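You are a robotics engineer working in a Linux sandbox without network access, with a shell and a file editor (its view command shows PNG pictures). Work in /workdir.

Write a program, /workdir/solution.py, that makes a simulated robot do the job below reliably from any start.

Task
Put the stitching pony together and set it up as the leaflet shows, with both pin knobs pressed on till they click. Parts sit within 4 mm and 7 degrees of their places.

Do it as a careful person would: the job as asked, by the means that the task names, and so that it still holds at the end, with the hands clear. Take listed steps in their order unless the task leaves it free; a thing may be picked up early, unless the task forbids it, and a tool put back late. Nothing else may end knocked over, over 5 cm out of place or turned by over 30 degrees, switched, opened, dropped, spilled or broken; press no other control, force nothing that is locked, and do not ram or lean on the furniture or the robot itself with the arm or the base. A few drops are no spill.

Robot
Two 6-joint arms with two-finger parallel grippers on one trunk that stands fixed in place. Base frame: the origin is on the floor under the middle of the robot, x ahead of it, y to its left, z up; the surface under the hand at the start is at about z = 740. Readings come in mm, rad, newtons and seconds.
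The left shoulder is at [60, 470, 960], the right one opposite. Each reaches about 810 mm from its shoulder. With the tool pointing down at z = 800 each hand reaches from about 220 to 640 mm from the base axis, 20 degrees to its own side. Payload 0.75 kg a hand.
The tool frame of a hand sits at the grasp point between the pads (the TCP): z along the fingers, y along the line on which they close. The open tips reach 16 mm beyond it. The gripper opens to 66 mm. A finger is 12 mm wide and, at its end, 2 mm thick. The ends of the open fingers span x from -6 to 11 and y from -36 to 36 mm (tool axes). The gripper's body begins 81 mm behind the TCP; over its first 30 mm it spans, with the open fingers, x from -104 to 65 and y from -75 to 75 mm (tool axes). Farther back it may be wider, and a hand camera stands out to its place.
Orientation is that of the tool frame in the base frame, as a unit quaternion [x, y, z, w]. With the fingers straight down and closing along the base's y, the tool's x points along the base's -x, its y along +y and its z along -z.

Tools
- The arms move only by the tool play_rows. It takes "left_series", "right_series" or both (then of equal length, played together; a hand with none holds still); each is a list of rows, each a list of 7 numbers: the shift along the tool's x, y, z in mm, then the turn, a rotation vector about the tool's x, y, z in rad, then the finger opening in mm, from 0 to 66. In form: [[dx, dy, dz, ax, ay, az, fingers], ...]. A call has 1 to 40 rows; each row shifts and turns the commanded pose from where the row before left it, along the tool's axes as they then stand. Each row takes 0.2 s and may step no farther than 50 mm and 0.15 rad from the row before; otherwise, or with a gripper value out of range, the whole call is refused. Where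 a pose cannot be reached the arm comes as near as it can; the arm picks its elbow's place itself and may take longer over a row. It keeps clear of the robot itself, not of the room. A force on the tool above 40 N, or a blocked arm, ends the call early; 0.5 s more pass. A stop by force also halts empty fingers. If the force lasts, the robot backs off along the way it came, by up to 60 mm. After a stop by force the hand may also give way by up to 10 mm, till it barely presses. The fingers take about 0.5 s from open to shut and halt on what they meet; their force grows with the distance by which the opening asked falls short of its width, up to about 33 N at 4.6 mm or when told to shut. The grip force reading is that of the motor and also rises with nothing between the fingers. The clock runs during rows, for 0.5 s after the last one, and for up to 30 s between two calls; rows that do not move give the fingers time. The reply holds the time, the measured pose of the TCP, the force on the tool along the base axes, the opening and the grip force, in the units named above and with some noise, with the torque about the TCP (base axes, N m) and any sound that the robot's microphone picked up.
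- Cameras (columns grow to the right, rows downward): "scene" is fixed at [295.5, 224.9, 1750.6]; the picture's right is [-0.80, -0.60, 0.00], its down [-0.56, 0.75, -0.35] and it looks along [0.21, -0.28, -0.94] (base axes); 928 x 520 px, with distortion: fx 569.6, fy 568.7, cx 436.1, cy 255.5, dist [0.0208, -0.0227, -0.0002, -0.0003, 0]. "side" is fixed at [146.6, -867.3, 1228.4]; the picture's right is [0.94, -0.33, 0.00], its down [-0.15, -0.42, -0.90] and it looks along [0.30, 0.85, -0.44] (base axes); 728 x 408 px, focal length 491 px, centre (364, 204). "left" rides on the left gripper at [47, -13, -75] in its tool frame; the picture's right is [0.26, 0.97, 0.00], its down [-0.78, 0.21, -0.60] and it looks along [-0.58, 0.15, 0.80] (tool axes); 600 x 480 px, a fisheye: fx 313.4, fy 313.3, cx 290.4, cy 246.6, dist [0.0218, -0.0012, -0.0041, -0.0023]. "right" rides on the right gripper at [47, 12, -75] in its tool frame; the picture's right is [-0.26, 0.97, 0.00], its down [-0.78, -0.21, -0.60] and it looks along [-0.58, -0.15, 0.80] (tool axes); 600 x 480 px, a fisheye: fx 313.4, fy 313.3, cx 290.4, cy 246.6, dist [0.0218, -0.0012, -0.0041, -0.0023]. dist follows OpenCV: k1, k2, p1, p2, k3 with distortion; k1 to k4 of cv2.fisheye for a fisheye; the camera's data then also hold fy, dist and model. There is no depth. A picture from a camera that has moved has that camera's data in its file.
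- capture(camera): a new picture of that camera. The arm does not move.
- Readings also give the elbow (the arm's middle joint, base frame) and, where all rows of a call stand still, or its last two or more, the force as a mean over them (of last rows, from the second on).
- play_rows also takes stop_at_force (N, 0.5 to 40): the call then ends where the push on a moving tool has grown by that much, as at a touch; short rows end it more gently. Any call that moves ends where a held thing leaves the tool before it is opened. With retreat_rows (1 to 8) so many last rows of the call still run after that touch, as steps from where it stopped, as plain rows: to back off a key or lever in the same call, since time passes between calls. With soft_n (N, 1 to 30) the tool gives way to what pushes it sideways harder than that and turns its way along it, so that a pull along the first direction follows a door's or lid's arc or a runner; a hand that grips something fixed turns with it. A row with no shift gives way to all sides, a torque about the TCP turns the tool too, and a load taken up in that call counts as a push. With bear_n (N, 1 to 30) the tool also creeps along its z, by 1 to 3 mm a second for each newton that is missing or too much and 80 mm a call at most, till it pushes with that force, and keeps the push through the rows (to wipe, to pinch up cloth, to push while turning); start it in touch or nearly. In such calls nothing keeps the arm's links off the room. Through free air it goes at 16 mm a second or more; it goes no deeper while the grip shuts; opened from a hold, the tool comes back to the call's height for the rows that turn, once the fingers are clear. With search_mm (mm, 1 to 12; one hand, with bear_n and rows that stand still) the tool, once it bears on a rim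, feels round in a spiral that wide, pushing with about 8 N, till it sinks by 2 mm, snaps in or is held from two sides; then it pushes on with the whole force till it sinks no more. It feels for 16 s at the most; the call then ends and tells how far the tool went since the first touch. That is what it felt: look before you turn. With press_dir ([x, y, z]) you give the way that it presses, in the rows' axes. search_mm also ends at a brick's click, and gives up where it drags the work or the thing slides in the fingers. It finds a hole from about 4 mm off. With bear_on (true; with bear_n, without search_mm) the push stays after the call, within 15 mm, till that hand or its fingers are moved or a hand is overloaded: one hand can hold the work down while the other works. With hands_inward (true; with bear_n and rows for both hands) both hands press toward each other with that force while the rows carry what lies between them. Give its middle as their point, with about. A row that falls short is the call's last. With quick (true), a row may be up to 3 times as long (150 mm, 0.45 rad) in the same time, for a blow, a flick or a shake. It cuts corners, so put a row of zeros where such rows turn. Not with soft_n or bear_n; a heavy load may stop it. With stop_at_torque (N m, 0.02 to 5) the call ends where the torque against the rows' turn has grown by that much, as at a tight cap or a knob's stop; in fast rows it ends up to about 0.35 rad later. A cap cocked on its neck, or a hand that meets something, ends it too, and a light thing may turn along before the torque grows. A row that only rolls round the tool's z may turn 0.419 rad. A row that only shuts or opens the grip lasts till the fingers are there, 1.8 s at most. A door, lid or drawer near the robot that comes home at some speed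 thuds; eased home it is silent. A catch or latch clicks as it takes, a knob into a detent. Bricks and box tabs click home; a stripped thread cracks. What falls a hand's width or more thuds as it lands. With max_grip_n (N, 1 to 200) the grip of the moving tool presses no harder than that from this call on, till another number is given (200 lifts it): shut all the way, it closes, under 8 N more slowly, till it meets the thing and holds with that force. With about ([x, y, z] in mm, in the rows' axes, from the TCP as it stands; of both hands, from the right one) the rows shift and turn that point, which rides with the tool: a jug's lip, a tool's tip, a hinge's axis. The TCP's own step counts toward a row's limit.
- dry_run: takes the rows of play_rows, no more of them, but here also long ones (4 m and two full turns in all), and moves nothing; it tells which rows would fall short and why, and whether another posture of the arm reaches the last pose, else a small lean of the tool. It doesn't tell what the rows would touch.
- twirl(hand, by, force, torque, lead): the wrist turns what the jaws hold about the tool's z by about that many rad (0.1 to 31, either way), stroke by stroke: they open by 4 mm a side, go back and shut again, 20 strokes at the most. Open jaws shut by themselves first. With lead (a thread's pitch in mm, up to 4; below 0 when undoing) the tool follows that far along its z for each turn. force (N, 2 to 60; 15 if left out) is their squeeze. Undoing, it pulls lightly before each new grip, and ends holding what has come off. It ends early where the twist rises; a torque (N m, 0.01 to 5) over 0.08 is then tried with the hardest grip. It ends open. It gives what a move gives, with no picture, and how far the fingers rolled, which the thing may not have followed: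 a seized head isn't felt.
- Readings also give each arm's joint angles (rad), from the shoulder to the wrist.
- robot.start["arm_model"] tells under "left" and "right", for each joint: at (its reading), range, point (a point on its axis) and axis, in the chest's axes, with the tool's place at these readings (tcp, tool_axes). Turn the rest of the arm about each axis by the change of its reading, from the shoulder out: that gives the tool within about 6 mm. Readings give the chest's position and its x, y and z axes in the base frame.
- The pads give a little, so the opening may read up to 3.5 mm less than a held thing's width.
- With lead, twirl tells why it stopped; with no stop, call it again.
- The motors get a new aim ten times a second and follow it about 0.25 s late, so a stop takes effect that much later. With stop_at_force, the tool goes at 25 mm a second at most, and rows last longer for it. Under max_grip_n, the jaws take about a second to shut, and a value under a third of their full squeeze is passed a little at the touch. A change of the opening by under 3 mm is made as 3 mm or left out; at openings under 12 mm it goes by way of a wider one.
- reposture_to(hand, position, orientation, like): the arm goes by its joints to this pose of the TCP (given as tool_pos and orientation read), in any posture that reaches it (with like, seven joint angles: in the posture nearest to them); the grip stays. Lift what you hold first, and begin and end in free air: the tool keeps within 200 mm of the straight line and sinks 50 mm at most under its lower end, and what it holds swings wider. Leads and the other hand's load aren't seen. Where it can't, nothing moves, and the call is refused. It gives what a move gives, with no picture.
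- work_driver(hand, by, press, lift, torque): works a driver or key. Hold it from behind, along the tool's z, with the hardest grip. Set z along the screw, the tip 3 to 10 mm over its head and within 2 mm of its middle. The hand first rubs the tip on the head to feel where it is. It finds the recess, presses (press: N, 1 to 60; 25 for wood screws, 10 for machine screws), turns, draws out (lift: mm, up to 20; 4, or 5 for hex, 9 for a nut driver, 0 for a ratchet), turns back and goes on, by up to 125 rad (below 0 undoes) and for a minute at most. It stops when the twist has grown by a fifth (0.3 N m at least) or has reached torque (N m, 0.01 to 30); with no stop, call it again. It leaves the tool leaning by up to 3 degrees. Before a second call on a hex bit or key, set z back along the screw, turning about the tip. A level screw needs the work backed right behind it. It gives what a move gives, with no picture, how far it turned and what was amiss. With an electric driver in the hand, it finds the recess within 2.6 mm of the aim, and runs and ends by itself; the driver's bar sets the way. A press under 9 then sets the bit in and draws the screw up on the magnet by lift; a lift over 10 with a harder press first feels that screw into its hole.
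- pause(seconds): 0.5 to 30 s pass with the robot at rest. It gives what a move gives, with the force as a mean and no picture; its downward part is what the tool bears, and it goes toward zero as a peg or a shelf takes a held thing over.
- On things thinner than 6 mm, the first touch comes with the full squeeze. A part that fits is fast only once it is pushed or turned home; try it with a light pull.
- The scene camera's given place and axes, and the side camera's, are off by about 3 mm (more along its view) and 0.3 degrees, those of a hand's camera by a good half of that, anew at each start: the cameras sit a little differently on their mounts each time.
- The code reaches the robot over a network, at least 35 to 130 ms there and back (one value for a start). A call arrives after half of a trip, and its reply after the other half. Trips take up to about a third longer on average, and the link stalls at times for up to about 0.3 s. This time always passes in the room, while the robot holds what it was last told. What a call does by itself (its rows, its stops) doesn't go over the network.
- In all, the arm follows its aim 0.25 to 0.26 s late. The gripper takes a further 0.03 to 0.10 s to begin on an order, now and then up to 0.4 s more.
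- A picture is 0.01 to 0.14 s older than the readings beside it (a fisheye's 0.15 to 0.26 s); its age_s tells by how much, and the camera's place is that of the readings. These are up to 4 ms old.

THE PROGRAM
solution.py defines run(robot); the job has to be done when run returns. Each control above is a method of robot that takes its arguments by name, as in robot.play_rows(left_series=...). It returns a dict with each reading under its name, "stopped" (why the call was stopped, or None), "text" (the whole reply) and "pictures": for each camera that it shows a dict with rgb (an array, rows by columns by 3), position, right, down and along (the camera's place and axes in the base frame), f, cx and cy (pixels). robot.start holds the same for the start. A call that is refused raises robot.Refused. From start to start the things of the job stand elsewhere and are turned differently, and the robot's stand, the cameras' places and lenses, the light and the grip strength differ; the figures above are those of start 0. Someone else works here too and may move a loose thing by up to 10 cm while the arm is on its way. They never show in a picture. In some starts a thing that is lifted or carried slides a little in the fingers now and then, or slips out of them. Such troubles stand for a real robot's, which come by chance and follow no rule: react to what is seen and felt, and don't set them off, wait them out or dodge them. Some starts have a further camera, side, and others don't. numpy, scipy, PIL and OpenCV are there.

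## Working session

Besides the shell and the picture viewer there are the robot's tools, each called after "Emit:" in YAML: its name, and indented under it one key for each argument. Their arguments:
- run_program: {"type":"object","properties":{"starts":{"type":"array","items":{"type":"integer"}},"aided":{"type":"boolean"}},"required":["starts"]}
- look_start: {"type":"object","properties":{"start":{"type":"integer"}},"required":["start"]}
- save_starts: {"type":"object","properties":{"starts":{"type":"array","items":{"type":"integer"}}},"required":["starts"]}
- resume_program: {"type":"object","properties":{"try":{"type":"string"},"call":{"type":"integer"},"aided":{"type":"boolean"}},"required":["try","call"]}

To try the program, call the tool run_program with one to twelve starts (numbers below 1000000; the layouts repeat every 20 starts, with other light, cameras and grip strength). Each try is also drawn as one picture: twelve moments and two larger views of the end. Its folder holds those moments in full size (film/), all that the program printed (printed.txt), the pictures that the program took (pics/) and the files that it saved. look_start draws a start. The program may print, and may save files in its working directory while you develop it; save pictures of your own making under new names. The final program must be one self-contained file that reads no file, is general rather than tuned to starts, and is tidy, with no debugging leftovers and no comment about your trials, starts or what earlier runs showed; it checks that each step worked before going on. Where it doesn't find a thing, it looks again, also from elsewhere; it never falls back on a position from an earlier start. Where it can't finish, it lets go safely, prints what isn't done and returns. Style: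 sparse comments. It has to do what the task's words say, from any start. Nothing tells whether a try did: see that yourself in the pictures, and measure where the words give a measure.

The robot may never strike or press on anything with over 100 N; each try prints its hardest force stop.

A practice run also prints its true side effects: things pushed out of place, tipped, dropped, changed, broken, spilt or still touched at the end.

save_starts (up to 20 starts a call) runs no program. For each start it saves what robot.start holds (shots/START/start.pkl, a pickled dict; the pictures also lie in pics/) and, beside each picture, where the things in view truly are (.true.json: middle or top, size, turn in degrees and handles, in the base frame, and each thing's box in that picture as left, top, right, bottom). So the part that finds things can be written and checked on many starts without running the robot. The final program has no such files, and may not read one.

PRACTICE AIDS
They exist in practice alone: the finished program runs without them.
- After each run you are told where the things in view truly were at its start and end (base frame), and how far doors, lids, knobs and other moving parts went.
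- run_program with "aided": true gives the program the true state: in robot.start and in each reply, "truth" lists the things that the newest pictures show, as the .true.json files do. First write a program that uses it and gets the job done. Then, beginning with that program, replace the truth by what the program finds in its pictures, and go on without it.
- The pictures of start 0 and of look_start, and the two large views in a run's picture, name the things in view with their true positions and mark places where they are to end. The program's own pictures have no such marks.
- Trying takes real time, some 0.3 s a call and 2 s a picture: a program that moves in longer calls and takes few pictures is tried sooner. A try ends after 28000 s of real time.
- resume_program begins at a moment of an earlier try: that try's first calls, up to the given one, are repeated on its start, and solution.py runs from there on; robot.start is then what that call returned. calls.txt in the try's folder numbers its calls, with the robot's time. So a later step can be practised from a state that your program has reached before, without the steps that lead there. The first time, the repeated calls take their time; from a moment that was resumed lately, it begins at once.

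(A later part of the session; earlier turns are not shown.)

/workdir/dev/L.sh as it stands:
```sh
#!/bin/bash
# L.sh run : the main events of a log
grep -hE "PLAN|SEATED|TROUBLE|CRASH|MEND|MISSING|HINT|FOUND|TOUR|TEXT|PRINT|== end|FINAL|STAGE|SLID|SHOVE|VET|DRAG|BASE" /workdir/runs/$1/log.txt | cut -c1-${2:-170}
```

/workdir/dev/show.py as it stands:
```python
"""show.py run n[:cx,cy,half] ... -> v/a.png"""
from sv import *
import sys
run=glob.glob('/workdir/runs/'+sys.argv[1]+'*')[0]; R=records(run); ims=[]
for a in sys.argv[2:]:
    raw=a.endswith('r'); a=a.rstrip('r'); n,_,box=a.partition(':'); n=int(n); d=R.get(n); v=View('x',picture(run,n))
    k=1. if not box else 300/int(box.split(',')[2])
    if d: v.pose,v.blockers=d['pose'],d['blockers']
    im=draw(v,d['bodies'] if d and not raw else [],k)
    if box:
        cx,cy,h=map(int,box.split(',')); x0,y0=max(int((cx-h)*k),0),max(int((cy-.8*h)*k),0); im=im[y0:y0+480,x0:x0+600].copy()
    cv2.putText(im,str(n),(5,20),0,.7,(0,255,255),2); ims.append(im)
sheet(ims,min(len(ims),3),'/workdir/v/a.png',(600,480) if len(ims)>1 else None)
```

```bash
cd /workdir/dev; ./L.sh 022_start4 160 | head -90
```

```text
34/16   BASE (0.01 0.53 0.97 1.04 1.08 0.77 0.56 0.49 0.01 0.01 0.00 0.00 0.77 0.77 0.13 1.27)
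34/16   VET knob [652.9 -40.0 749.0] inf inf
36/17 SLIDE knob [653.2 -40.2 749.0] [-34.6 -20.0 -40.0] 4.81 [0.6 0.5 -0.7] 9.27
52/19   SLID True [-34.4 17.8 -0.1 -0.0 0.0 -18.9]
54/21   VET knob [651.6 -40.5 748.9] inf inf
56/22 SLIDE knob [651.8 -40.6 748.9] [-34.6 -20.0 0.0] 3.04 [0.6 0.4 -0.7] 9.27
69/24   SLID True [-40.4 5.4 -0.1 -0.0 -0.1 -47.0]
71/26 PLAN spacer (left) 4.02 grasp [3.7 -0.0 50.1] [-0.3 0.0 -1.0] 43.80 0
112/42   SEATED spacer (True True) [0.1 0.6 0.4] [0.6 0.0 0.1 -0.4 -0.2 -0.1]
114/44 PLAN jaw (left) 4.38 grasp [10.9 0.0 128.6] [-0.4 0.0 -0.9] 43.80 0
160/60   SEATED jaw (True True) [0.7 0.6 0.3] [-0.0 -0.7 0.7 -0.2 -0.2 0.2]
162/62 PLAN jaw (left left) 13.39 grasp [12.0 0.0 88.0] [-1.0 0.0 -0.0] 43.80 0
205/78   SEATED jaw (True True) [0.6 0.8 0.9] [309.1 -529.9 740.5 0.0 -0.8 0.3]
207/80 PLAN jaw (left) 4.53 grasp [3.3 0.0 129.1] [0.3 0.0 -1.0] 43.80 0
255/96   SEATED jaw (True True) [-0.0 0.7 0.5] [-0.2 1.1 0.0 0.4 0.4 -0.1]
257/98 PLAN cover (right right) 10.89 grasp [-3.0 0.0 24.0] [-0.0 0.0 -1.0] 50.50 0
290/109 PLAN cover (right) 6.36 grasp [4.9 -0.0 25.6] [-0.9 0.0 -0.5] 50.50 0
332/125   SEATED cover (True True) [-0.6 0.2 1.0] [-0.5 0.0 0.2 0.0 -1.4 -0.2]
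334/127 PLAN cover (right right) 13.41 grasp [-0.0 -8.6 26.9] [0.0 0.5 -0.9] 18.00 0
364/138 PLAN cover (right) 8.21 grasp [8.9 -0.0 25.6] [-0.9 0.0 -0.5] 50.50 0
416/155 TROUBLE the right arm does not reach
433/160 PLAN cover (right) 6.91 grasp [-16.2 0.0 18.8] [0.9 0.0 -0.4] 50.50 0
478/176   SEATED cover (True True) [-0.3 0.6 1.1] [-0.6 0.2 -0.1 0.2 0.4 0.0]
480/178 PLAN draw bar (right) 13.22 grasp [77.4 0.0 16.9] [-0.4 0.0 -0.9] 33.60 20
536/194   SEATED draw bar (True True) [18.9 1.3 1.5] [18.7 -1.0 0.8 0.3 1.4 0.5]
543/198 MEND draw bar 18.97 1.27 1.46
543/198   SHOVE right 18.97 0.30 [0.1 0.9 -0.3]
568/206 PLAN washer (right left) 11.71 grasp [3.0 0.0 27.0] [0.0 0.0 -1.0] 39.60 0
600/217 PLAN washer (left) 6.45 grasp [3.8 0.0 29.0] [-0.4 0.0 -0.9] 39.60 0
651/233   SEATED washer (True True) [-0.2 0.7 1.0] [0.4 1.3 -0.4 -0.1 -0.5 -0.0]
653/235 MISSING washer (0.23 nan)
656/236 PLAN wedge (left) 4.98 grasp [-8.6 0.0 55.9] [0.5 -0.0 -0.9] 19.60 0
714/256   SEATED wedge (True True) [8.8 1.3 7.8] [-2.6 2.2 9.5 1.5 7.3 -0.1]
721/260 MEND wedge 5.71 2.34 9.71
721/260 TROUBLE no way to push the wedge home
729/264 MEND wedge 8.85 1.00 8.41
729/264 TROUBLE no way to push the wedge home
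737/268 MEND wedge 8.68 1.01 8.38
737/268 TROUBLE no way to push the wedge home
745/272 MEND wedge 5.65 2.33 9.81
747/274 PLAN wedge (left) 4.56 grasp [-4.9 0.0 58.3] [0.6 -0.0 -0.8] 19.60 0
751/277 PLAN wedge (left) 4.51 grasp [-11.3 0.0 51.9] [0.8 -0.0 -0.6] 19.60 0
867/313 TROUBLE the wedge does not go in
869/313   TEXT stopped in row 30 (left hand): the held thing left the tool; the commanded pose is now the measured one ()
870/313 TROUBLE stopped in row 30 (left hand): the held thing left the tool; the commanded pose is now the measured one
875/315 MISSING draw bar (0.03 0.05)
880/317 MISSING jaw (0.00 0.05)
884/319 MISSING spacer (0.00 0.00)
888/321 MISSING cover (0.00 0.00)
892/323 MISSING cover (0.00 0.01)
900/327 HINT draw bar True 0.33 [556.8 14.6 747.0]
907/330 TOUR draw bar 0.16
936/344 FOUND draw bar False 0.40 [556.8 14.6 747.0] [0.0 -0.0 1.0]
938/346 HINT jaw True 0.59 [558.0 18.7 749.0]
945/349 TOUR jaw 0.51
974/363 FOUND jaw True 0.44 [263.0 30.5 753.1] [-0.9 0.3 0.1]
976/365 HINT spacer True 0.49 [606.8 15.1 764.4]
984/368 TOUR spacer 0.21
1013/382 FOUND spacer False 0.31 [606.8 15.1 764.4] [-0.1 -1.0 0.0]
1015/384 HINT cover True 0.65 [650.0 55.5 801.0]
1024/387 FOUND cover True 0.65 [650.0 55.5 801.0] [1.0 -0.1 -0.1]
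1027/389 HINT cover True 0.55 [626.2 80.6 804.5]
1034/392 TOUR cover 0.57
1063/406 FOUND cover False 0.00 [626.2 80.6 804.5] [1.0 0.0 0.0]
1065/408 HINT wedge True 0.37 [628.2 19.3 747.0]
1072/411 TOUR wedge 0.14
1101/425 FOUND wedge False 0.13 [628.2 19.3 747.0] [-0.8 0.6 0.0]
1101/425   VET cover [650.0 55.5 801.0] 4.81 inf
1101/425 STAGE cover (left left) 14.79 [387.6 -46.0 749.0]
1107/429 MISSING jaw (0.00 nan)
1114/433 HINT jaw True 0.50 [558.4 -15.1 834.6]
1121/436 TOUR jaw 0.43
1150/450 FOUND jaw True 0.62 [274.9 -43.9 762.3] [0.3 -0.9 -0.0]
1152/452 HINT cover True 0.48 [639.7 54.1 826.6]
1159/455 TOUR cover 0.41
1188/469 FOUND cover False 0.00 [639.7 54.1 826.6] [-0.6 -0.3 -0.7]
1190/471 HINT spacer True 0.41 [609.2 11.5 768.1]
1197/474 TOUR spacer 0.38
1226/488 FOUND spacer False 0.25 [609.2 11.5 768.1] [-0.0 -1.0 0.0]
1230/492 HINT spacer True 0.52 [614.5 19.8 763.1]
1237/495 TOUR spacer 0.31
1266/509 FOUND spacer False 0.30 [614.5 19.8 763.1] [-0.1 -1.0 -0.0]
1270/513 HINT spacer True 0.37 [594.0 -3.3 767.9]
1277/516 TOUR spacer 0.25
1306/530 FOUND spacer False 0.33 [594.0 -3.3 767.9] [-0.4 -0.9 0.3]
1310/534 HINT spacer True 0.57 [606.0 14.4 764.4]
1317/537 TOUR spacer 0.39
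1346/551 FOUND spacer False 0.34 [606.0 14.4 764.4] [-0.1 -1.0 -0.0]
1350/555 HINT spacer True 0.49 [604.8 14.4 764.5]
1357/558 TOUR spacer 0.35
```

```bash
cd /workdir/dev; grep CRASH ../runs/022_start2/log.txt | tr '|' '\n' | tail -14; sed -n '/^34\/16/,/^52\/21/p' ../runs/022_start1/log.txt | cut -c1-200
```

```text
           ~~~~~~~~~~~~^^
  File "solution.py", line 2756, in _advance2
    return _advance(self)
  File "solution.py", line 2649, in advance
    self.fill(seats)
    ~~~~~~~~~^^^^^^^
  File "solution.py", line 2536, in fill
    return self.fetch(thing, hops[0])
           ~~~~~~~~~~^^^^^^^^^^^^^^^^
  File "solution.py", line 2212, in fetch
    thing.shunned.pop()
    ~~~~~~~~~~~~~~~~~^^
IndexError: pop from empty list

34/16   BASE (0.02 0.55 0.65 1.08 1.08 0.61 0.56 0.49 0.01 0.01 0.00 0.00 0.77 0.77 0.01 0.80)
34/16   VET jaw [661.4 227.0 749.0] inf inf
35/16 travel left miss [-0.9 -1.4 8.5 -5.0 -8.5 3.2]
36/17     look left base None [0.0 0.0 0.0 0.0 0.0 0.0]
36/17     look left jaw (True 0 0.85 225 1.06) [0.3 -0.5 0.1 -0.2 -0.1 -0.0]
36/17 SLIDE jaw [661.6 227.1 748.9] [34.6 20.0 -40.0] 3.16 [0.4 -0.2 -0.9] 44.00
37/17 travel left miss [-4.2 0.0 -2.3 1.4 -0.8 -3.7]
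38/18     look left base None [0.0 0.0 0.0 0.0 0.0 0.0]
38/18     look left jaw (True 0 0.86 308 0.93) [0.0 0.4 0.1 0.1 -0.0 -0.0]
38/18   settle 0 [-0.1 -3.0 11.8] 0.13 [-4.7 -15.9 -9.3 3.3 23.0 -7.6]
39/18   settle 1 [-0.7 -0.6 0.8] 0.26 [-2.7 -3.6 4.6 6.4 -1.7 -10.0]
40/18   feed -3 [2.5 -1.8 4.8] [-6.6 2.2 3.8]
41/18   slide [2.4 -6.5 1.2] [3.5 -2.3 12.3]
42/18   slide [1.3 -11.2 1.3] [2.8 -2.7 10.1]
43/18   slide [-1.4 -15.6 1.6] [-0.2 -2.3 7.9]
44/18   slide [-2.7 -18.5 1.8] [-9.8 0.4 7.5]
45/18   slide [-0.6 -14.6 1.6] [-11.1 1.8 7.6]
46/18   slide [1.0 -8.7 -0.4] [-11.5 2.2 6.9]
47/18   slide [-0.4 -8.1 -2.0] [-12.7 2.1 5.6]
50/19     look left base (True 0 0.69 40 0.43) [0.0 0.0 0.0 0.0 0.0 -0.0]
50/19     look left jaw (True 2 0.93 275 4.50) [-0.2 -50.6 -5.2 -39.3 -0.1 3.1]
50/19   SLID True [-0.3 -50.6 -5.2 -39.3 -0.1 3.2]
50/19 == advance cpu 55.96 t 134.10
52/21   VET jaw [672.6 240.8 748.8] inf inf
```

```bash
cd /workdir/dev; awk -F/ '$1>=656 && $1<=872' ../runs/022_start4/log.txt | grep -v "settle\|travel" | cut -c1-190
```

```text
656/236     look left base (True 0 0.91 181 0.54) [-0.0 -0.0 0.0 -0.0 0.0 -0.0]
656/236     look left washer (True 0 0.62 96 0.58) [0.0 0.0 0.0 -0.0 -0.2 -0.2]
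656/236 PLAN wedge (left) 4.98 grasp [-8.6 0.0 55.9] [0.5 -0.0 -0.9] 19.60 0
658/237     look left base (True 0 0.94 211 0.65) [0.0 -0.0 -0.0 0.0 -0.0 0.0]
658/237     look left wedge (True 0 0.84 80 0.46) [0.7 -0.5 -0.0 -0.0 -0.0 0.4]
660/238     look left base (True 0 0.96 87 0.46) [0.0 0.0 -0.0 0.0 -0.0 -0.0]
660/238     look left wedge (True 0 0.87 76 1.04) [-0.0 0.3 0.1 0.0 0.0 -0.1]
663/239     look left wedge (True 0 0.86 76 0.20) [-0.0 0.0 0.0 0.0 -0.0 0.0]
667/240     look left wedge (True 0 0.87 63 0.85) [-0.0 -0.0 0.1 -0.0 -0.0 -0.0]
668/240   gripped 18.90 19.60
669/241     look left wedge (True 0 0.96 28 0.54) [0.1 0.1 0.4 -0.1 -0.2 -0.1]
672/242     look left wedge (True 0 0.97 28 0.41) [0.1 0.0 0.2 -0.0 -0.1 -0.1]
672/242   lifted 18.90 [0.4 0.2 1.3 0.2 -0.0 -0.1]
672/242 == advance cpu 138.51 t 933.40
672/242   deliver wedge seat [516.5 136.0 793.9] [-0.0 0.0 1.0]
674/243     look left base (True 0 0.89 108 0.23) [0.0 0.0 -0.0 -0.0 -0.0 -0.0]
674/243     look left wedge (True 0 0.87 19 0.34) [-0.0 -0.0 -0.0 -0.0 -0.1 0.0]
676/244     look left base (True 0 0.87 101 0.36) [0.0 -0.0 -0.0 -0.0 -0.0 0.0]
676/244     look left wedge (True 0 0.71 23 0.38) [-0.2 -0.0 -0.2 0.0 0.1 -0.1]
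678/245     look left base (True 0 0.86 102 0.46) [-0.0 0.0 -0.0 -0.0 -0.0 -0.0]
678/245     look left draw bar (True 0 0.94 19 1.15) [-0.1 0.0 -0.0 -0.0 -0.0 -0.1]
678/245     look left wedge (True 0 0.83 22 0.45) [-0.2 -0.0 -0.3 0.0 0.1 -0.1]
679/246     look right base (True 0 0.83 200 0.68) [-0.0 0.0 0.0 0.0 -0.0 0.0]
679/246     look right draw bar (True 0 0.83 107 0.94) [0.1 0.0 0.1 0.1 0.0 0.0]
679/246     look right wedge (True 0 0.82 51 1.36) [0.7 -1.0 0.6 -1.1 -0.6 0.2]
682/247     look left base (True 0 0.86 95 0.19) [-0.0 -0.0 0.0 -0.0 -0.0 0.0]
682/247     look left draw bar (True 0 0.98 22 0.59) [-0.0 0.0 -0.0 -0.0 -0.0 -0.1]
682/247     look left wedge (True 0 0.66 22 0.33) [-0.0 -0.0 -0.1 0.0 -0.1 -0.1]
683/248     look right base (True 0 0.85 199 0.46) [-0.0 0.0 -0.0 0.0 -0.0 0.0]
683/248     look right draw bar (True 0 0.81 107 0.85) [0.0 -0.0 0.0 0.1 -0.0 -0.0]
683/248     look right wedge (True 0 0.85 51 0.49) [0.1 -0.3 0.1 -0.4 -0.0 0.1]
683/248   doubt [0.5 0.7 0.3 0.8 0.7 0.6]
687/248   feed 29.00 [-0.6 -0.8 0.4] [1.2 -0.7 2.8]
688/248   feed 25.50 [-0.5 -1.7 0.5] [0.8 -0.9 2.5]
689/248   feed 22.00 [-0.7 0.3 -0.1] [-5.7 3.2 0.1]
690/248   feed 15.00 [0.4 -1.2 3.1] [-2.1 2.4 5.9]
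691/248   feed 7.00 [0.4 -1.4 8.9] [-5.0 4.4 12.8]
693/249     look left base (True 0 0.86 109 0.47) [0.0 0.0 -0.0 -0.0 -0.0 -0.0]
693/249     look left draw bar (False 0 0.18 28 1.40) [0.0 0.0 0.0 0.0 0.0 0.0]
693/249     look left wedge (True 0 0.77 24 0.55) [-0.1 0.0 -0.2 -0.0 -0.0 0.0]
694/250     look right base (True 0 0.84 199 0.72) [-0.0 0.0 -0.0 0.0 -0.0 -0.0]
694/250     look right draw bar (True 1 0.89 99 2.55) [1.8 0.0 1.1 0.2 -2.6 0.3]
694/250     look right wedge (True 0 0.84 31 0.65) [-0.4 -0.1 0.0 -0.2 0.6 0.1]
694/250   gauge 16.87 0.70 2.49
695/250   feed 12.87 [0.6 -0.6 4.2] [8.8 -4.3 -0.9]
696/250   feed 7.87 [0.9 -0.6 8.7] [-3.3 3.6 10.9]
697/250   feed 2.87 [1.9 -4.0 11.6] [-10.2 6.9 13.8]
699/251     look left base (True 0 0.89 102 0.56) [0.0 0.0 -0.0 -0.0 0.0 -0.0]
699/251     look left draw bar (True 0 0.84 48 2.08) [-0.3 0.3 -0.2 -0.1 -0.4 -1.4]
699/251     look left wedge (True 0 0.75 22 0.41) [-0.1 -0.0 -0.1 -0.1 0.1 0.2]
700/252     look right base (True 0 0.87 199 0.50) [-0.0 0.0 -0.0 0.0 0.0 -0.0]
700/252     look right draw bar (True 0 0.88 102 0.91) [0.1 -0.2 0.2 0.0 -0.1 -0.1]
700/252     look right wedge (True 0 0.79 27 2.48) [-3.7 -0.2 0.7 -0.2 3.8 0.2]
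700/252   gauge 15.11 2.46 4.20
701/252   feed 11.11 [-0.4 -2.4 4.0] [-0.5 0.1 4.6]
702/252   feed 6.11 [0.2 -2.3 8.6] [-3.9 2.8 12.0]
703/252   feed 1.11 [0.4 -3.7 12.6] [-9.8 6.2 14.8]
704/252   feed -3.89 [0.4 -3.2 12.2] [-8.5 5.9 15.1]
705/252   feed -2.50 [0.5 -3.5 10.4] [-8.8 4.3 13.6]
707/253     look left base (True 0 0.89 108 1.07) [-0.0 0.0 -0.0 0.0 -0.0 -0.0]
707/253     look left draw bar (True 0 0.84 49 1.45) [0.0 -0.0 -0.0 -0.0 -0.1 -0.2]
707/253     look left wedge (True 1 0.77 33 1.65) [-12.0 0.0 -0.6 -0.0 14.7 0.6]
708/254     look right base (True 0 0.85 199 0.46) [-0.0 0.0 -0.0 0.0 0.0 -0.0]
708/254     look right draw bar (True 0 0.83 100 0.74) [0.1 -0.1 0.1 -0.0 -0.0 -0.1]
708/254     look right wedge (True 1 0.82 24 1.46) [4.1 -0.3 4.2 -0.2 -5.9 -0.2]
708/254   gauge 9.68 0.67 7.99
713/255     look left base (True 0 0.90 136 0.92) [0.0 -0.0 -0.0 -0.0 -0.0 0.0]
713/255     look left draw bar (True 1 0.94 55 1.29) [-0.6 -0.4 0.2 -0.4 0.4 1.5]
713/255     look left wedge (True 0 0.64 74 1.58) [-1.5 -0.5 0.3 0.7 2.8 0.2]
714/256     look right base (True 0 0.84 198 0.40) [-0.0 0.0 -0.0 0.0 -0.0 -0.0]
714/256     look right draw bar (True 0 0.79 99 3.35) [-0.8 -0.0 -0.9 0.8 2.4 -0.2]
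714/256     look right wedge (True 0 0.87 49 0.68) [-0.4 0.2 0.7 0.2 -0.0 0.1]
714/256   SEATED wedge (True True) [8.8 1.3 7.8] [-2.6 2.2 9.5 1.5 7.3 -0.1]
714/256 == advance cpu 142.68 t 983.10
719/259     look left base (True 0 0.83 209 0.64) [0.0 0.0 -0.0 0.0 -0.0 -0.0]
719/259     look left wedge (True 0 0.67 61 0.28) [-0.0 0.1 0.0 0.1 0.0 0.0]
721/260     look left base (True 0 0.86 216 0.63) [0.0 0.0 0.0 0.0 0.0 -0.0]
721/260     look left wedge (True 2 0.79 60 0.95) [0.9 -1.3 -2.8 0.4 1.4 2.5]
721/260 MEND wedge 5.71 2.34 9.71
721/260 TROUBLE no way to push the wedge home
722/260 == advance cpu 144.18 t 1004.80
727/263     look left base (True 0 0.90 215 0.54) [-0.0 -0.0 0.0 -0.0 0.0 -0.0]
727/263     look left wedge (True 0 0.66 70 2.20) [-1.4 0.9 2.8 -0.4 -1.0 -1.4]
729/264     look left base (True 0 0.79 273 0.87) [-0.0 -0.0 0.0 0.0 0.0 0.0]
729/264     look left wedge (True 0 0.75 70 0.71) [0.0 -0.1 0.0 -0.3 0.1 0.1]
729/264 MEND wedge 8.85 1.00 8.41
729/264 TROUBLE no way to push the wedge home
730/264 == advance cpu 145.27 t 1022.90
735/267     look left base (True 0 0.84 208 0.97) [0.0 0.0 -0.0 0.0 -0.0 -0.0]
735/267     look left wedge (True 0 0.68 62 1.02) [0.1 0.3 -0.2 0.3 -0.1 -0.0]
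737/268     look left base (True 0 0.87 212 0.39) [0.0 0.0 0.0 -0.0 0.0 -0.0]
737/268     look left wedge (True 0 0.68 60 0.43) [-0.0 -0.1 -0.0 -0.1 0.1 0.0]
737/268 MEND wedge 8.68 1.01 8.38
737/268 TROUBLE no way to push the wedge home
738/268 == advance cpu 146.88 t 1041.30
743/271     look left base (True 0 0.82 207 0.57) [0.0 0.0 -0.0 0.0 -0.0 -0.0]
743/271     look left wedge (True 0 0.67 77 0.97) [0.1 0.2 -0.1 0.3 -0.1 0.1]
745/272     look left base (True 0 0.88 216 0.55) [0.0 0.0 0.0 -0.0 0.0 -0.0]
745/272     look left wedge (True 2 0.71 59 0.79) [1.3 -1.0 -2.6 0.3 1.0 1.7]
745/272 MEND wedge 5.65 2.33 9.81
745/272 == advance cpu 148.34 t 1056.50
747/274 PLAN wedge (left) 4.56 grasp [-4.9 0.0 58.3] [0.6 -0.0 -0.8] 19.60 0
749/275     look left base (True 0 0.79 274 0.55) [0.0 0.0 -0.0 -0.0 -0.0 -0.0]
749/275     look left wedge (True 0 0.60 73 1.63) [-1.3 0.6 2.7 -0.6 -0.8 -0.2]
749/275 == advance cpu 149.67 t 1063.50
751/277 PLAN wedge (left) 4.51 grasp [-11.3 0.0 51.9] [0.8 -0.0 -0.6] 19.60 0
753/278     look left base (True 0 0.84 208 0.56) [0.0 0.0 -0.0 0.0 -0.0 -0.0]
753/278     look left wedge (True 0 0.71 75 1.07) [0.0 0.3 0.0 0.4 -0.3 -0.2]
755/279     look left base (True 0 0.92 175 0.84) [0.0 0.0 -0.0 -0.0 -0.0 -0.0]
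755/279     look left wedge (True 0 0.66 82 1.43) [-0.0 0.1 -0.0 -0.1 0.2 -0.2]
758/280     look left wedge (True 0 0.64 86 0.88) [-0.0 -0.1 -0.0 -0.1 0.1 -0.3]
761/281     look left wedge (True 0 0.60 77 0.77) [0.0 -0.0 -0.0 -0.0 0.0 -0.2]
762/281   gripped 18.90 19.60
763/282     look left wedge (True 0 0.61 37 1.07) [-0.5 -0.6 -0.5 -0.6 1.1 -0.1]
766/283     look left wedge (False 0 0.55 40 0.77) [0.0 0.0 0.0 0.0 0.0 0.0]
766/283   lifted 18.90 [0.3 -0.0 -0.4 0.5 1.0 0.4]
766/283 == advance cpu 153.24 t 1089.10
766/283   deliver wedge seat [516.8 135.6 794.0] [0.0 0.0 1.0]
768/284     look left base (True 1 0.75 88 5.41) [-15.0 -4.4 -0.0 -0.0 0.0 1.3]
768/284     look left wedge (False 0 0.49 50 1.39) [0.0 0.0 0.0 0.0 0.0 0.0]
770/285     look left base (True 0 0.92 92 1.08) [-0.2 -0.2 -0.0 -0.0 -0.0 -0.0]
770/285     look left wedge (True 1 0.69 47 1.20) [-2.1 0.6 -2.4 0.7 3.7 0.5]
772/286     look left base (True 0 0.91 94 0.48) [-0.1 -0.0 0.0 -0.0 0.0 -0.0]
772/286     look left draw bar (True 1 0.71 125 1.69) [-0.4 -0.5 0.0 -2.2 0.1 0.8]
772/286     look left wedge (True 0 0.68 48 0.58) [-0.0 0.2 -0.2 0.3 0.2 0.3]
773/287     look right base (True 0 0.74 251 1.18) [-0.0 -0.1 -0.0 0.0 0.0 0.0]
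773/287     look right draw bar (True 0 0.69 60 0.71) [-0.1 0.0 -0.1 0.5 0.1 -0.0]
773/287     look right wedge (True 1 0.72 42 1.50) [0.9 -0.1 4.1 -0.2 -3.6 0.0]
776/288     look left base (True 0 0.90 95 0.32) [0.0 -0.0 0.0 -0.0 0.0 0.0]
776/288     look left draw bar (True 0 0.77 69 0.38) [0.0 0.0 0.1 -0.1 -0.1 0.1]
776/288     look left wedge (True 0 0.64 43 1.25) [0.2 -0.5 -0.4 -0.7 -0.7 0.1]
777/289     look right base (True 0 0.75 241 0.61) [0.0 0.1 -0.0 0.0 0.0 0.0]
777/289     look right draw bar (True 0 0.64 60 0.58) [0.0 0.0 0.0 0.3 0.0 -0.0]
777/289     look right wedge (True 0 0.83 54 1.22) [0.0 -0.0 0.6 -0.0 0.2 -0.1]
777/289   doubt [0.5 0.5 0.3 0.7 0.7 0.8]
784/289   feed 29.00 [3.6 -0.1 8.9] [-0.5 2.9 14.6]
786/290     look left base (True 0 0.91 92 0.27) [0.0 0.0 0.0 -0.0 0.0 -0.0]
786/290     look left draw bar (True 1 0.86 76 2.05) [-0.2 0.1 0.1 -1.1 -2.2 -1.3]
786/290     look left wedge (True 1 0.64 46 1.50) [-2.0 -0.0 -3.3 0.0 4.3 -0.8]
787/291     look right base (True 0 0.75 239 0.72) [0.0 0.1 -0.0 0.0 0.0 0.0]
787/291     look right draw bar (True 0 0.63 62 1.38) [0.2 0.2 0.3 1.0 -0.9 0.1]
787/291     look right wedge (True 0 0.87 56 3.74) [1.1 0.2 3.5 0.0 -2.8 0.3]
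787/291   gauge 40.47 2.35 4.12
790/292     look left base (True 0 0.92 93 0.39) [-0.0 0.0 0.0 -0.0 0.0 0.0]
790/292     look left draw bar (True 0 0.80 97 0.81) [0.2 0.0 0.2 -0.2 -0.1 0.1]
790/292     look left wedge (False 0 0.51 47 1.73) [0.0 0.0 0.0 0.0 0.0 0.0]
791/293     look right base (True 0 0.75 238 0.57) [0.0 0.0 -0.0 0.0 0.0 0.0]
791/293     look right draw bar (True 0 0.56 63 1.41) [-0.2 0.0 0.2 0.2 0.1 -0.0]
791/293     look right wedge (True 0 0.77 69 0.83) [0.4 -0.2 0.2 -0.2 -0.6 0.3]
791/293   doubt [0.5 0.5 0.3 0.7 0.7 0.7]
798/293   feed 29.00 [2.8 -1.5 10.9] [-3.3 3.6 16.9]
800/294     look left base (True 0 0.88 95 0.78) [0.0 0.0 -0.0 -0.0 -0.0 0.0]
800/294     look left draw bar (True 2 0.87 102 1.68) [1.1 0.4 3.3 -0.4 -4.2 0.0]
800/294     look left wedge (True 1 0.65 52 1.66) [-8.0 -0.8 0.1 -1.0 8.2 -0.7]
801/295     look right base (True 0 0.74 238 0.72) [0.0 0.0 -0.0 0.0 0.0 0.0]
801/295     look right draw bar (True 0 0.63 65 1.29) [-0.2 0.1 -0.1 0.7 0.8 -0.1]
801/295     look right wedge (True 1 0.79 70 1.27) [8.0 -0.2 1.3 -0.2 -8.4 0.4]
801/295   gauge 40.11 1.89 2.61
804/296     look left base (True 0 0.91 88 0.40) [-0.0 -0.0 0.0 0.0 0.0 -0.0]
804/296     look left draw bar (True 0 0.79 81 1.37) [-0.1 -0.2 0.2 0.0 -0.1 0.0]
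804/296     look left wedge (False 0 0.51 47 0.79) [0.0 0.0 0.0 0.0 0.0 0.0]
805/297     look right base (True 0 0.73 237 0.51) [0.0 0.0 -0.0 0.0 0.0 0.0]
805/297     look right draw bar (True 0 0.57 69 1.00) [-0.1 0.0 -0.1 0.4 0.3 -0.0]
805/297     look right wedge (True 0 0.81 70 0.88) [0.2 -0.0 -0.2 -0.1 -0.3 0.6]
805/297   doubt [0.4 0.7 0.3 0.9 0.7 0.8]
812/297   feed 29.00 [2.6 -0.8 10.6] [0.3 2.5 16.7]
814/298     look left base (True 0 0.89 89 0.52) [0.0 -0.0 0.0 0.0 0.0 0.0]
814/298     look left draw bar (True 1 0.86 104 1.18) [0.5 -0.1 0.4 -0.0 -1.4 -0.6]
814/298     look left wedge (False 0 0.54 48 1.15) [0.0 0.0 0.0 0.0 0.0 0.0]
815/299     look right base (True 0 0.74 238 0.33) [0.0 0.0 -0.0 0.0 0.0 0.0]
815/299     look right draw bar (True 0 0.57 69 1.65) [-0.4 -0.0 -0.3 0.3 1.1 -0.1]
815/299     look right wedge (True 0 0.72 67 0.88) [0.0 -0.0 0.4 0.0 0.0 0.2]
815/299   gauge 39.94 2.81 1.80
818/300     look left base (True 0 0.90 90 0.14) [-0.0 -0.0 -0.0 0.0 -0.0 0.0]
818/300     look left draw bar (True 0 0.77 101 1.31) [0.1 -0.2 0.1 -0.2 -0.0 0.0]
818/300     look left wedge (False 0 0.46 51 1.00) [0.0 0.0 0.0 0.0 0.0 0.0]
819/301     look right base (True 0 0.70 238 0.32) [0.0 0.0 -0.0 0.0 0.0 0.0]
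819/301     look right draw bar (True 1 0.67 66 0.77) [-0.7 0.0 0.0 0.8 0.5 -0.4]
819/301     look right wedge (True 0 0.70 67 0.61) [-0.5 -0.1 -0.1 -0.1 0.4 0.2]
819/301   doubt [0.6 1.4 0.5 1.0 0.8 1.4]
826/301   feed 29.00 [2.2 -1.1 10.8] [-2.7 2.9 16.3]
828/302     look left base (True 0 0.89 93 0.58) [0.0 0.0 -0.0 -0.0 -0.0 -0.0]
828/302     look left draw bar (True 0 0.74 106 1.61) [0.5 0.0 -0.0 -0.6 -0.1 -0.0]
828/302     look left wedge (True 1 0.64 48 1.99) [-0.4 1.0 -3.9 1.3 2.4 -0.5]
829/303     look right base (True 0 0.74 236 0.52) [0.0 0.0 -0.0 0.0 0.0 0.0]
829/303     look right draw bar (True 0 0.58 70 0.76) [0.0 -0.1 -0.2 0.0 0.1 -0.0]
829/303     look right wedge (True 0 0.69 70 3.29) [0.3 0.2 3.3 -0.1 -1.9 0.2]
829/303   gauge 39.05 4.42 2.30
832/304     look left base (True 0 0.89 96 0.57) [0.0 -0.0 0.0 0.0 0.0 -0.0]
832/304     look left draw bar (True 1 0.76 95 1.09) [-0.2 -0.3 0.2 -1.2 -0.2 0.7]
832/304     look left wedge (False 0 0.41 51 0.57) [0.0 0.0 0.0 0.0 0.0 0.0]
833/305     look right base (True 0 0.72 236 0.60) [0.0 0.0 -0.0 0.0 -0.0 0.0]
833/305     look right draw bar (True 0 0.64 70 1.13) [-0.0 0.0 -0.3 0.7 0.3 -0.1]
833/305     look right wedge (True 0 0.73 68 0.95) [0.6 -0.1 0.3 -0.1 -0.8 -0.1]
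833/305   doubt [0.5 0.5 0.3 0.8 0.7 0.8]
840/305   feed 29.00 [4.7 0.8 10.0] [1.4 2.5 17.1]
842/306     look left base (True 0 0.93 93 0.23) [0.0 0.0 0.0 0.0 0.0 0.0]
842/306     look left draw bar (True 1 0.84 96 1.41) [0.7 0.1 0.2 -0.8 -1.1 1.3]
842/306     look left wedge (False 0 0.44 50 0.68) [0.0 0.0 0.0 0.0 0.0 0.0]
843/307     look right base (True 0 0.73 235 0.55) [0.0 0.0 -0.0 0.0 0.0 0.0]
843/307     look right draw bar (True 0 0.64 69 1.47) [-0.3 -0.1 -0.5 0.6 0.8 -0.1]
843/307     look right wedge (True 0 0.79 68 0.85) [0.0 -0.2 0.3 -0.2 -0.2 0.2]
843/307   gauge 39.50 5.21 1.23
846/308     look left base (True 0 0.88 98 0.64) [0.0 0.0 -0.0 -0.0 -0.0 0.0]
846/308     look left draw bar (False 0 0.04 42 0.16) [0.0 0.0 0.0 0.0 0.0 0.0]
846/308     look left wedge (True 1 0.76 38 1.61) [-0.1 0.4 -3.7 0.7 1.9 -0.4]
847/309     look right base (True 0 0.71 235 0.34) [0.0 0.0 -0.0 0.0 0.0 0.0]
847/309     look right draw bar (False 0 0.25 58 1.11) [0.0 0.0 0.0 0.0 0.0 0.0]
847/309     look right wedge (True 0 0.78 74 3.34) [-0.5 0.2 3.3 -0.1 -1.3 0.5]
847/309   doubt [0.4 0.5 0.4 0.7 0.7 0.8]
854/309   feed 29.00 [1.1 -0.3 3.5] [-6.6 2.8 7.2]
855/309   feed 25.50 [3.4 -0.8 1.9] [-3.2 2.2 4.9]
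856/309   feed 22.00 [3.4 0.4 4.4] [-4.4 2.2 7.2]
857/309   feed 15.00 [3.4 -0.4 8.3] [-5.3 4.8 11.5]
859/310     look left base (True 0 0.90 95 0.57) [0.0 -0.0 0.0 0.0 0.0 -0.0]
859/310     look left draw bar (True 1 0.83 48 1.35) [3.5 0.1 -0.5 0.1 0.9 -1.2]
859/310     look left wedge (True 1 0.66 41 1.22) [-1.9 -0.2 -2.5 -0.1 3.5 -0.3]
860/311     look right base (True 0 0.70 235 0.44) [0.0 0.0 -0.0 0.0 0.0 0.0]
860/311     look right draw bar (True 0 0.63 58 1.10) [-0.3 0.0 0.0 0.7 0.5 -0.1]
860/311     look right wedge (True 0 0.79 48 2.94) [0.7 -0.1 2.8 -0.3 -2.0 0.3]
860/311   gauge 22.19 3.66 1.82
861/311   feed 18.19 [2.4 2.6 3.9] [-8.4 6.2 9.9]
862/311   feed 13.19 [2.8 0.1 8.3] [-7.5 6.4 12.0]
863/311   feed 8.19 [2.8 -2.9 9.2] [-7.9 5.6 12.9]
865/312     look left base (True 0 0.91 75 0.48) [0.0 0.0 -0.0 -0.0 -0.0 0.0]
865/312     look left draw bar (True 1 0.82 82 0.68) [1.7 0.1 0.0 -0.2 -0.5 -0.6]
865/312     look left wedge (True 1 0.72 49 1.54) [-6.3 -0.3 -0.8 0.0 8.1 0.0]
866/313     look right base (True 0 0.71 244 0.36) [0.0 0.0 -0.0 0.0 0.0 0.0]
866/313     look right draw bar (True 0 0.65 55 1.73) [-0.3 -0.1 -0.9 0.3 1.1 -0.2]
866/313     look right wedge (True 0 0.73 40 2.45) [-0.1 -0.2 2.2 -0.5 -1.2 -0.1]
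866/313   gauge 18.39 0.82 5.70
867/313 TROUBLE the wedge does not go in
868/313 == advance cpu 165.38 t 1180.40
868/313   deliver wedge relay [653.1 122.2 748.8] [1.0 0.0 -0.0]
869/313   TEXT stopped in row 30 (left hand): the held thing left the tool; the commanded pose is now the measured one ()
870/313 TROUBLE stopped in row 30 (left hand): the held thing left the tool; the commanded pose is now the measured one
872/313 == advance cpu 165.73 t 1192.30
```

```bash
cd /workdir/dev; python3 show.py 022_start4 248:300,240,110r 250:300,240,110r 254:300,240,110r 256:300,240,110r 260:300,240,110r 264:300,240,110r
```

```text
(no output)
```

View /workdir/v/a.png

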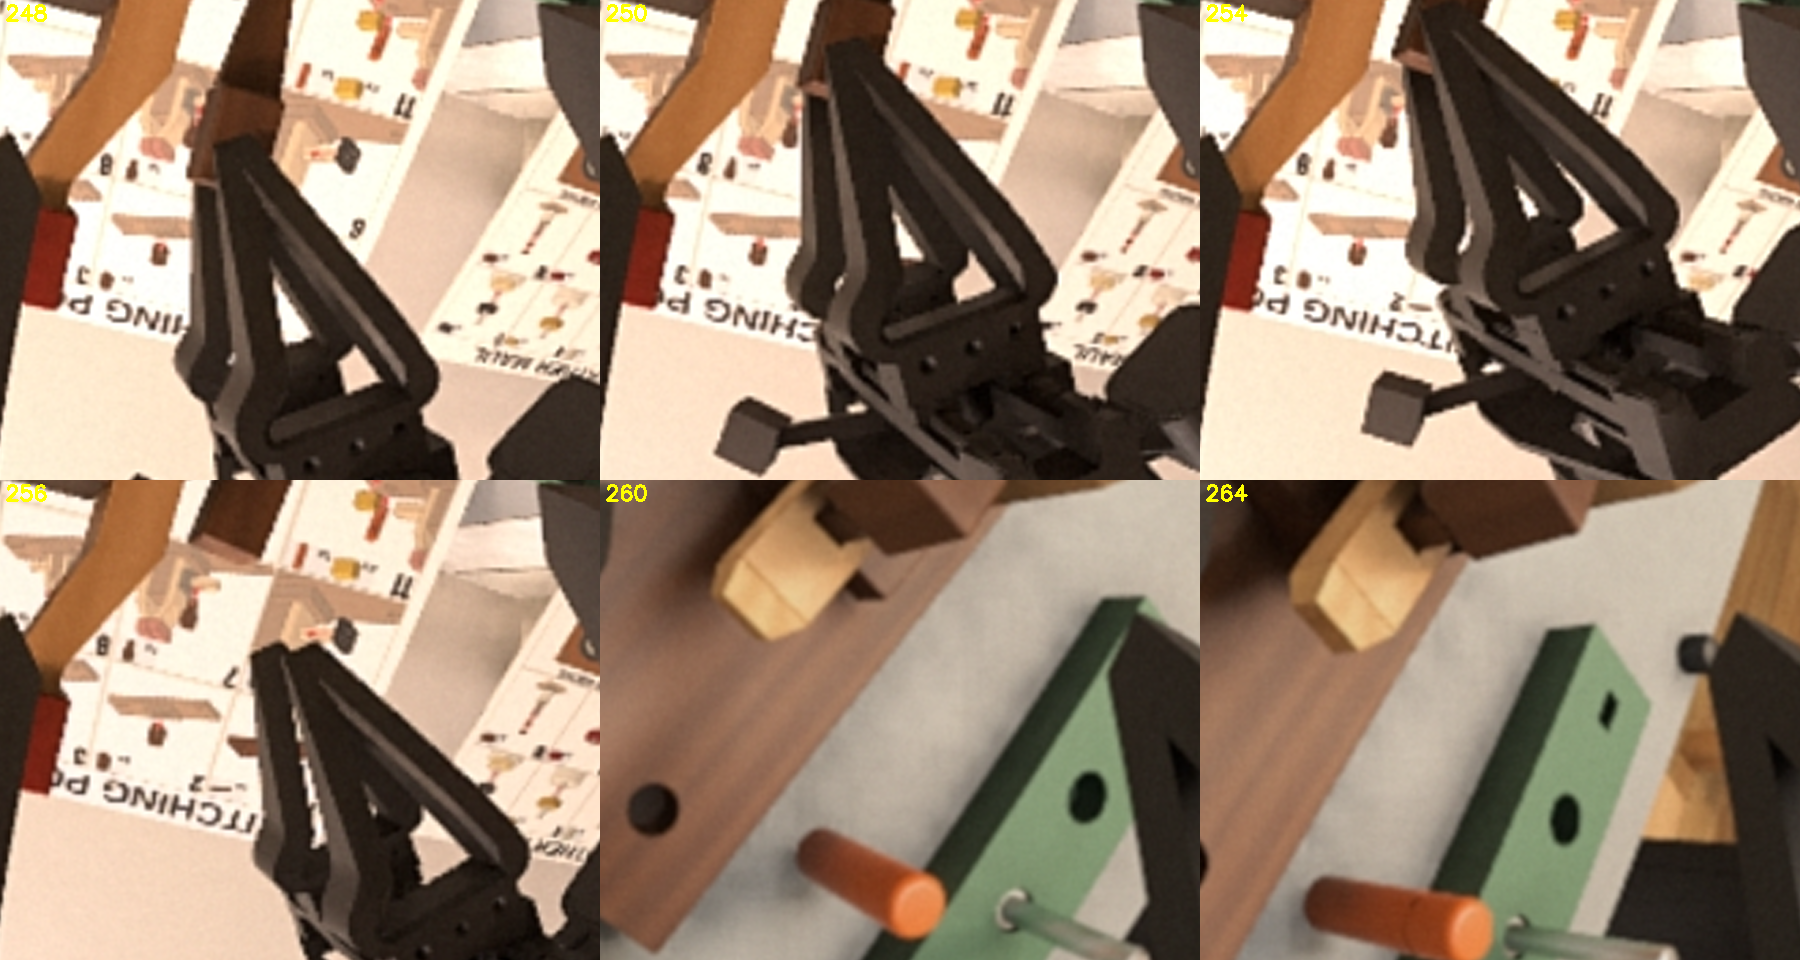

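```bash
cd /workdir/dev; python3 show.py 022_start4 248:270,130,60r 250:270,130,60r 252:270,130,60r 254:270,130,60r 256:270,130,60r 260:290,130,80r
```

```text
(no output)
```

View /workdir/v/a.png

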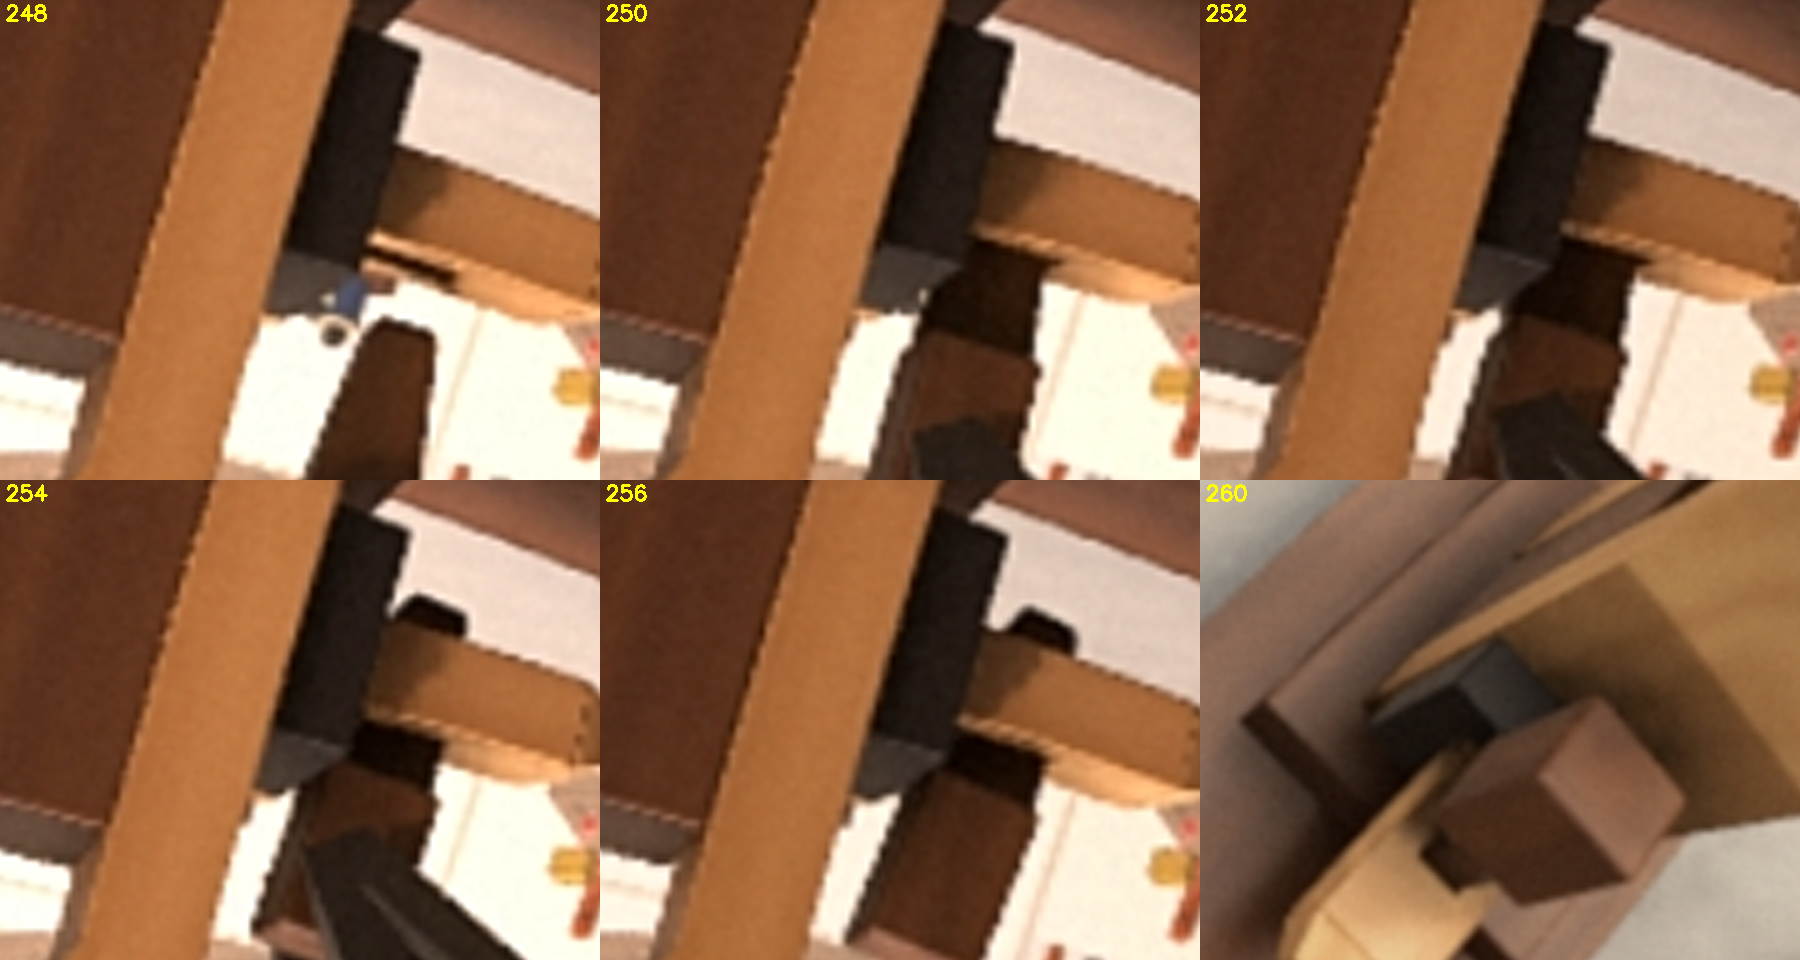

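```bash
cd /workdir/dev; python3 show.py 022_start4 248:285,125,45 248:285,125,45r 250:285,125,45 250:285,125,45r 254:285,125,45 254:285,125,45r; grep -h "SEATED wedge\|SEATED washer\|SEATED draw" ../runs/0[12]*/log.txt | cut -c1-150; grep -l "SEATED wedge" ../runs/*/log.txt
```

```text
409/148   SEATED draw bar (True True) [-0.6 0.6 0.9] [-0.6 -0.5 -0.0 0.9 0.1 0.0]
507/181   SEATED washer (True True) [13.8 0.9 1.9] [-0.3 1.0 -0.5 -0.1 -0.2 0.5]
650/230   SEATED wedge (True True) [3.3 0.7 0.8] [1.3 1.9 3.9 0.7 -0.4 -1.3]
536/194   SEATED draw bar (True True) [18.9 1.3 1.5] [18.7 -1.0 0.8 0.3 1.4 0.5]
651/233   SEATED washer (True True) [-0.2 0.7 1.0] [0.4 1.3 -0.4 -0.1 -0.5 -0.0]
714/256   SEATED wedge (True True) [8.8 1.3 7.8] [-2.6 2.2 9.5 1.5 7.3 -0.1]
../runs/020_start28/log.txt
../runs/022_start4/log.txt
```

View /workdir/v/a.png

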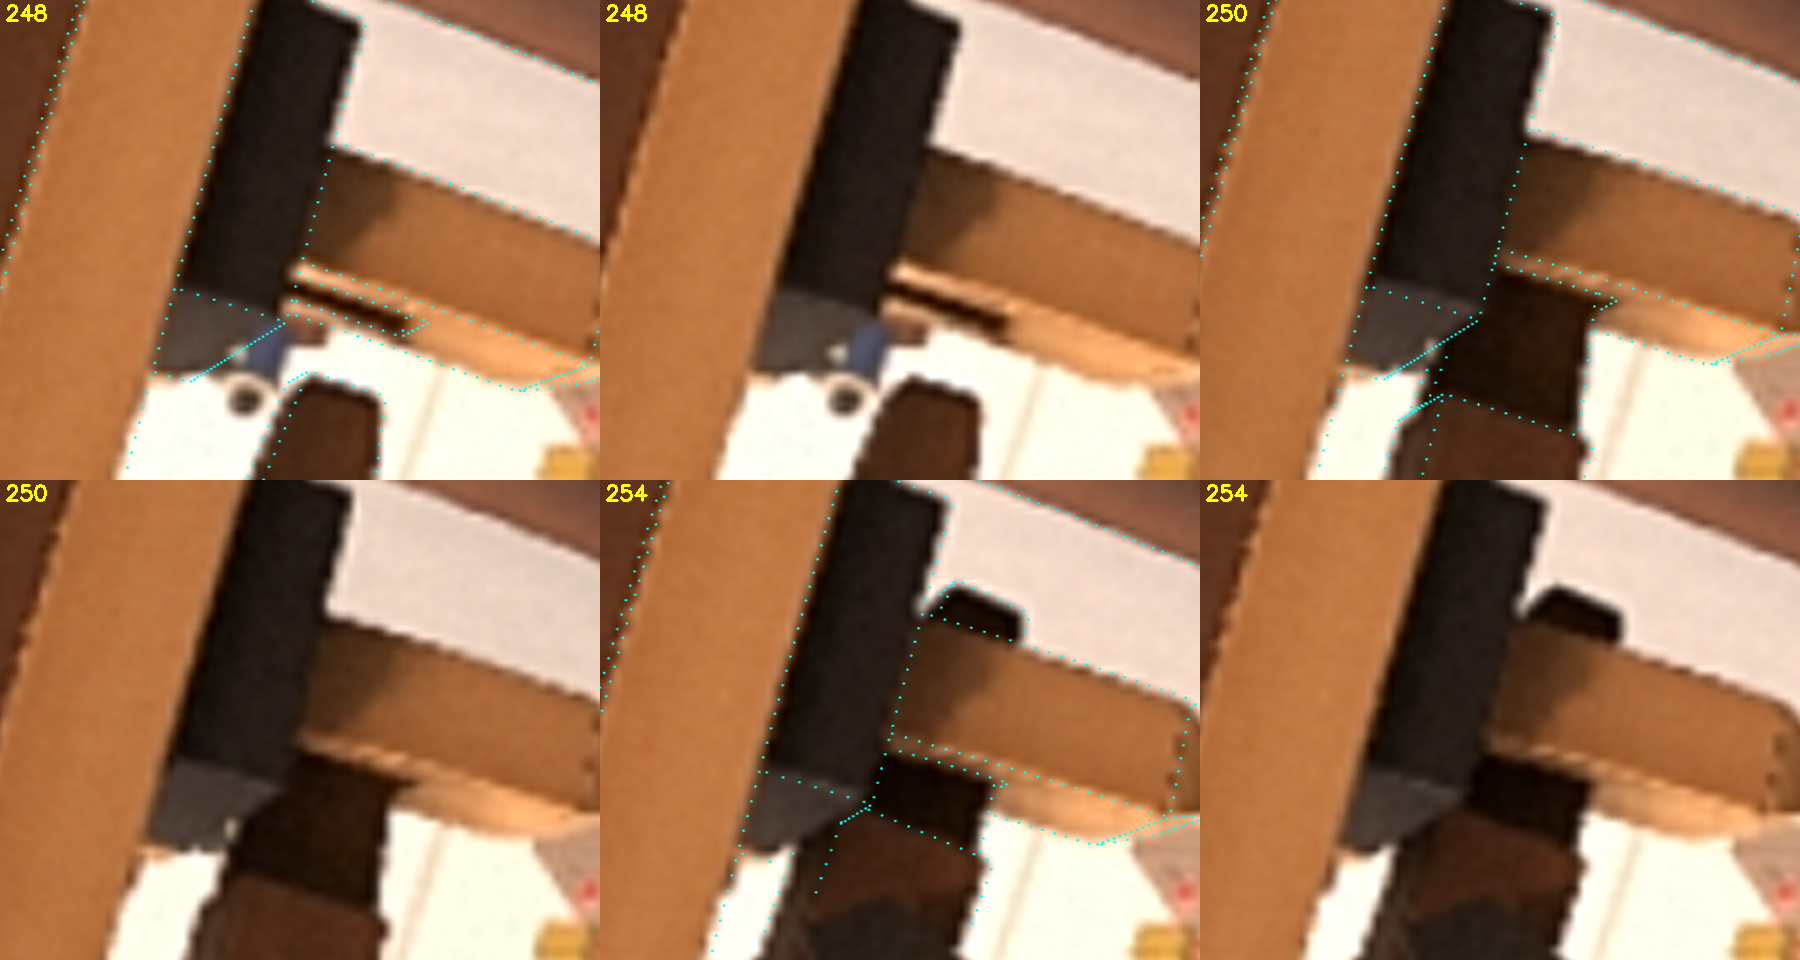

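```bash
cd /workdir/dev; python3 show.py 022_start4 282:300,300,110 283:300,300,110 288:300,300,110 289:300,200,90 290:300,300,110 291:300,200,90
```

```text
(no output)
```

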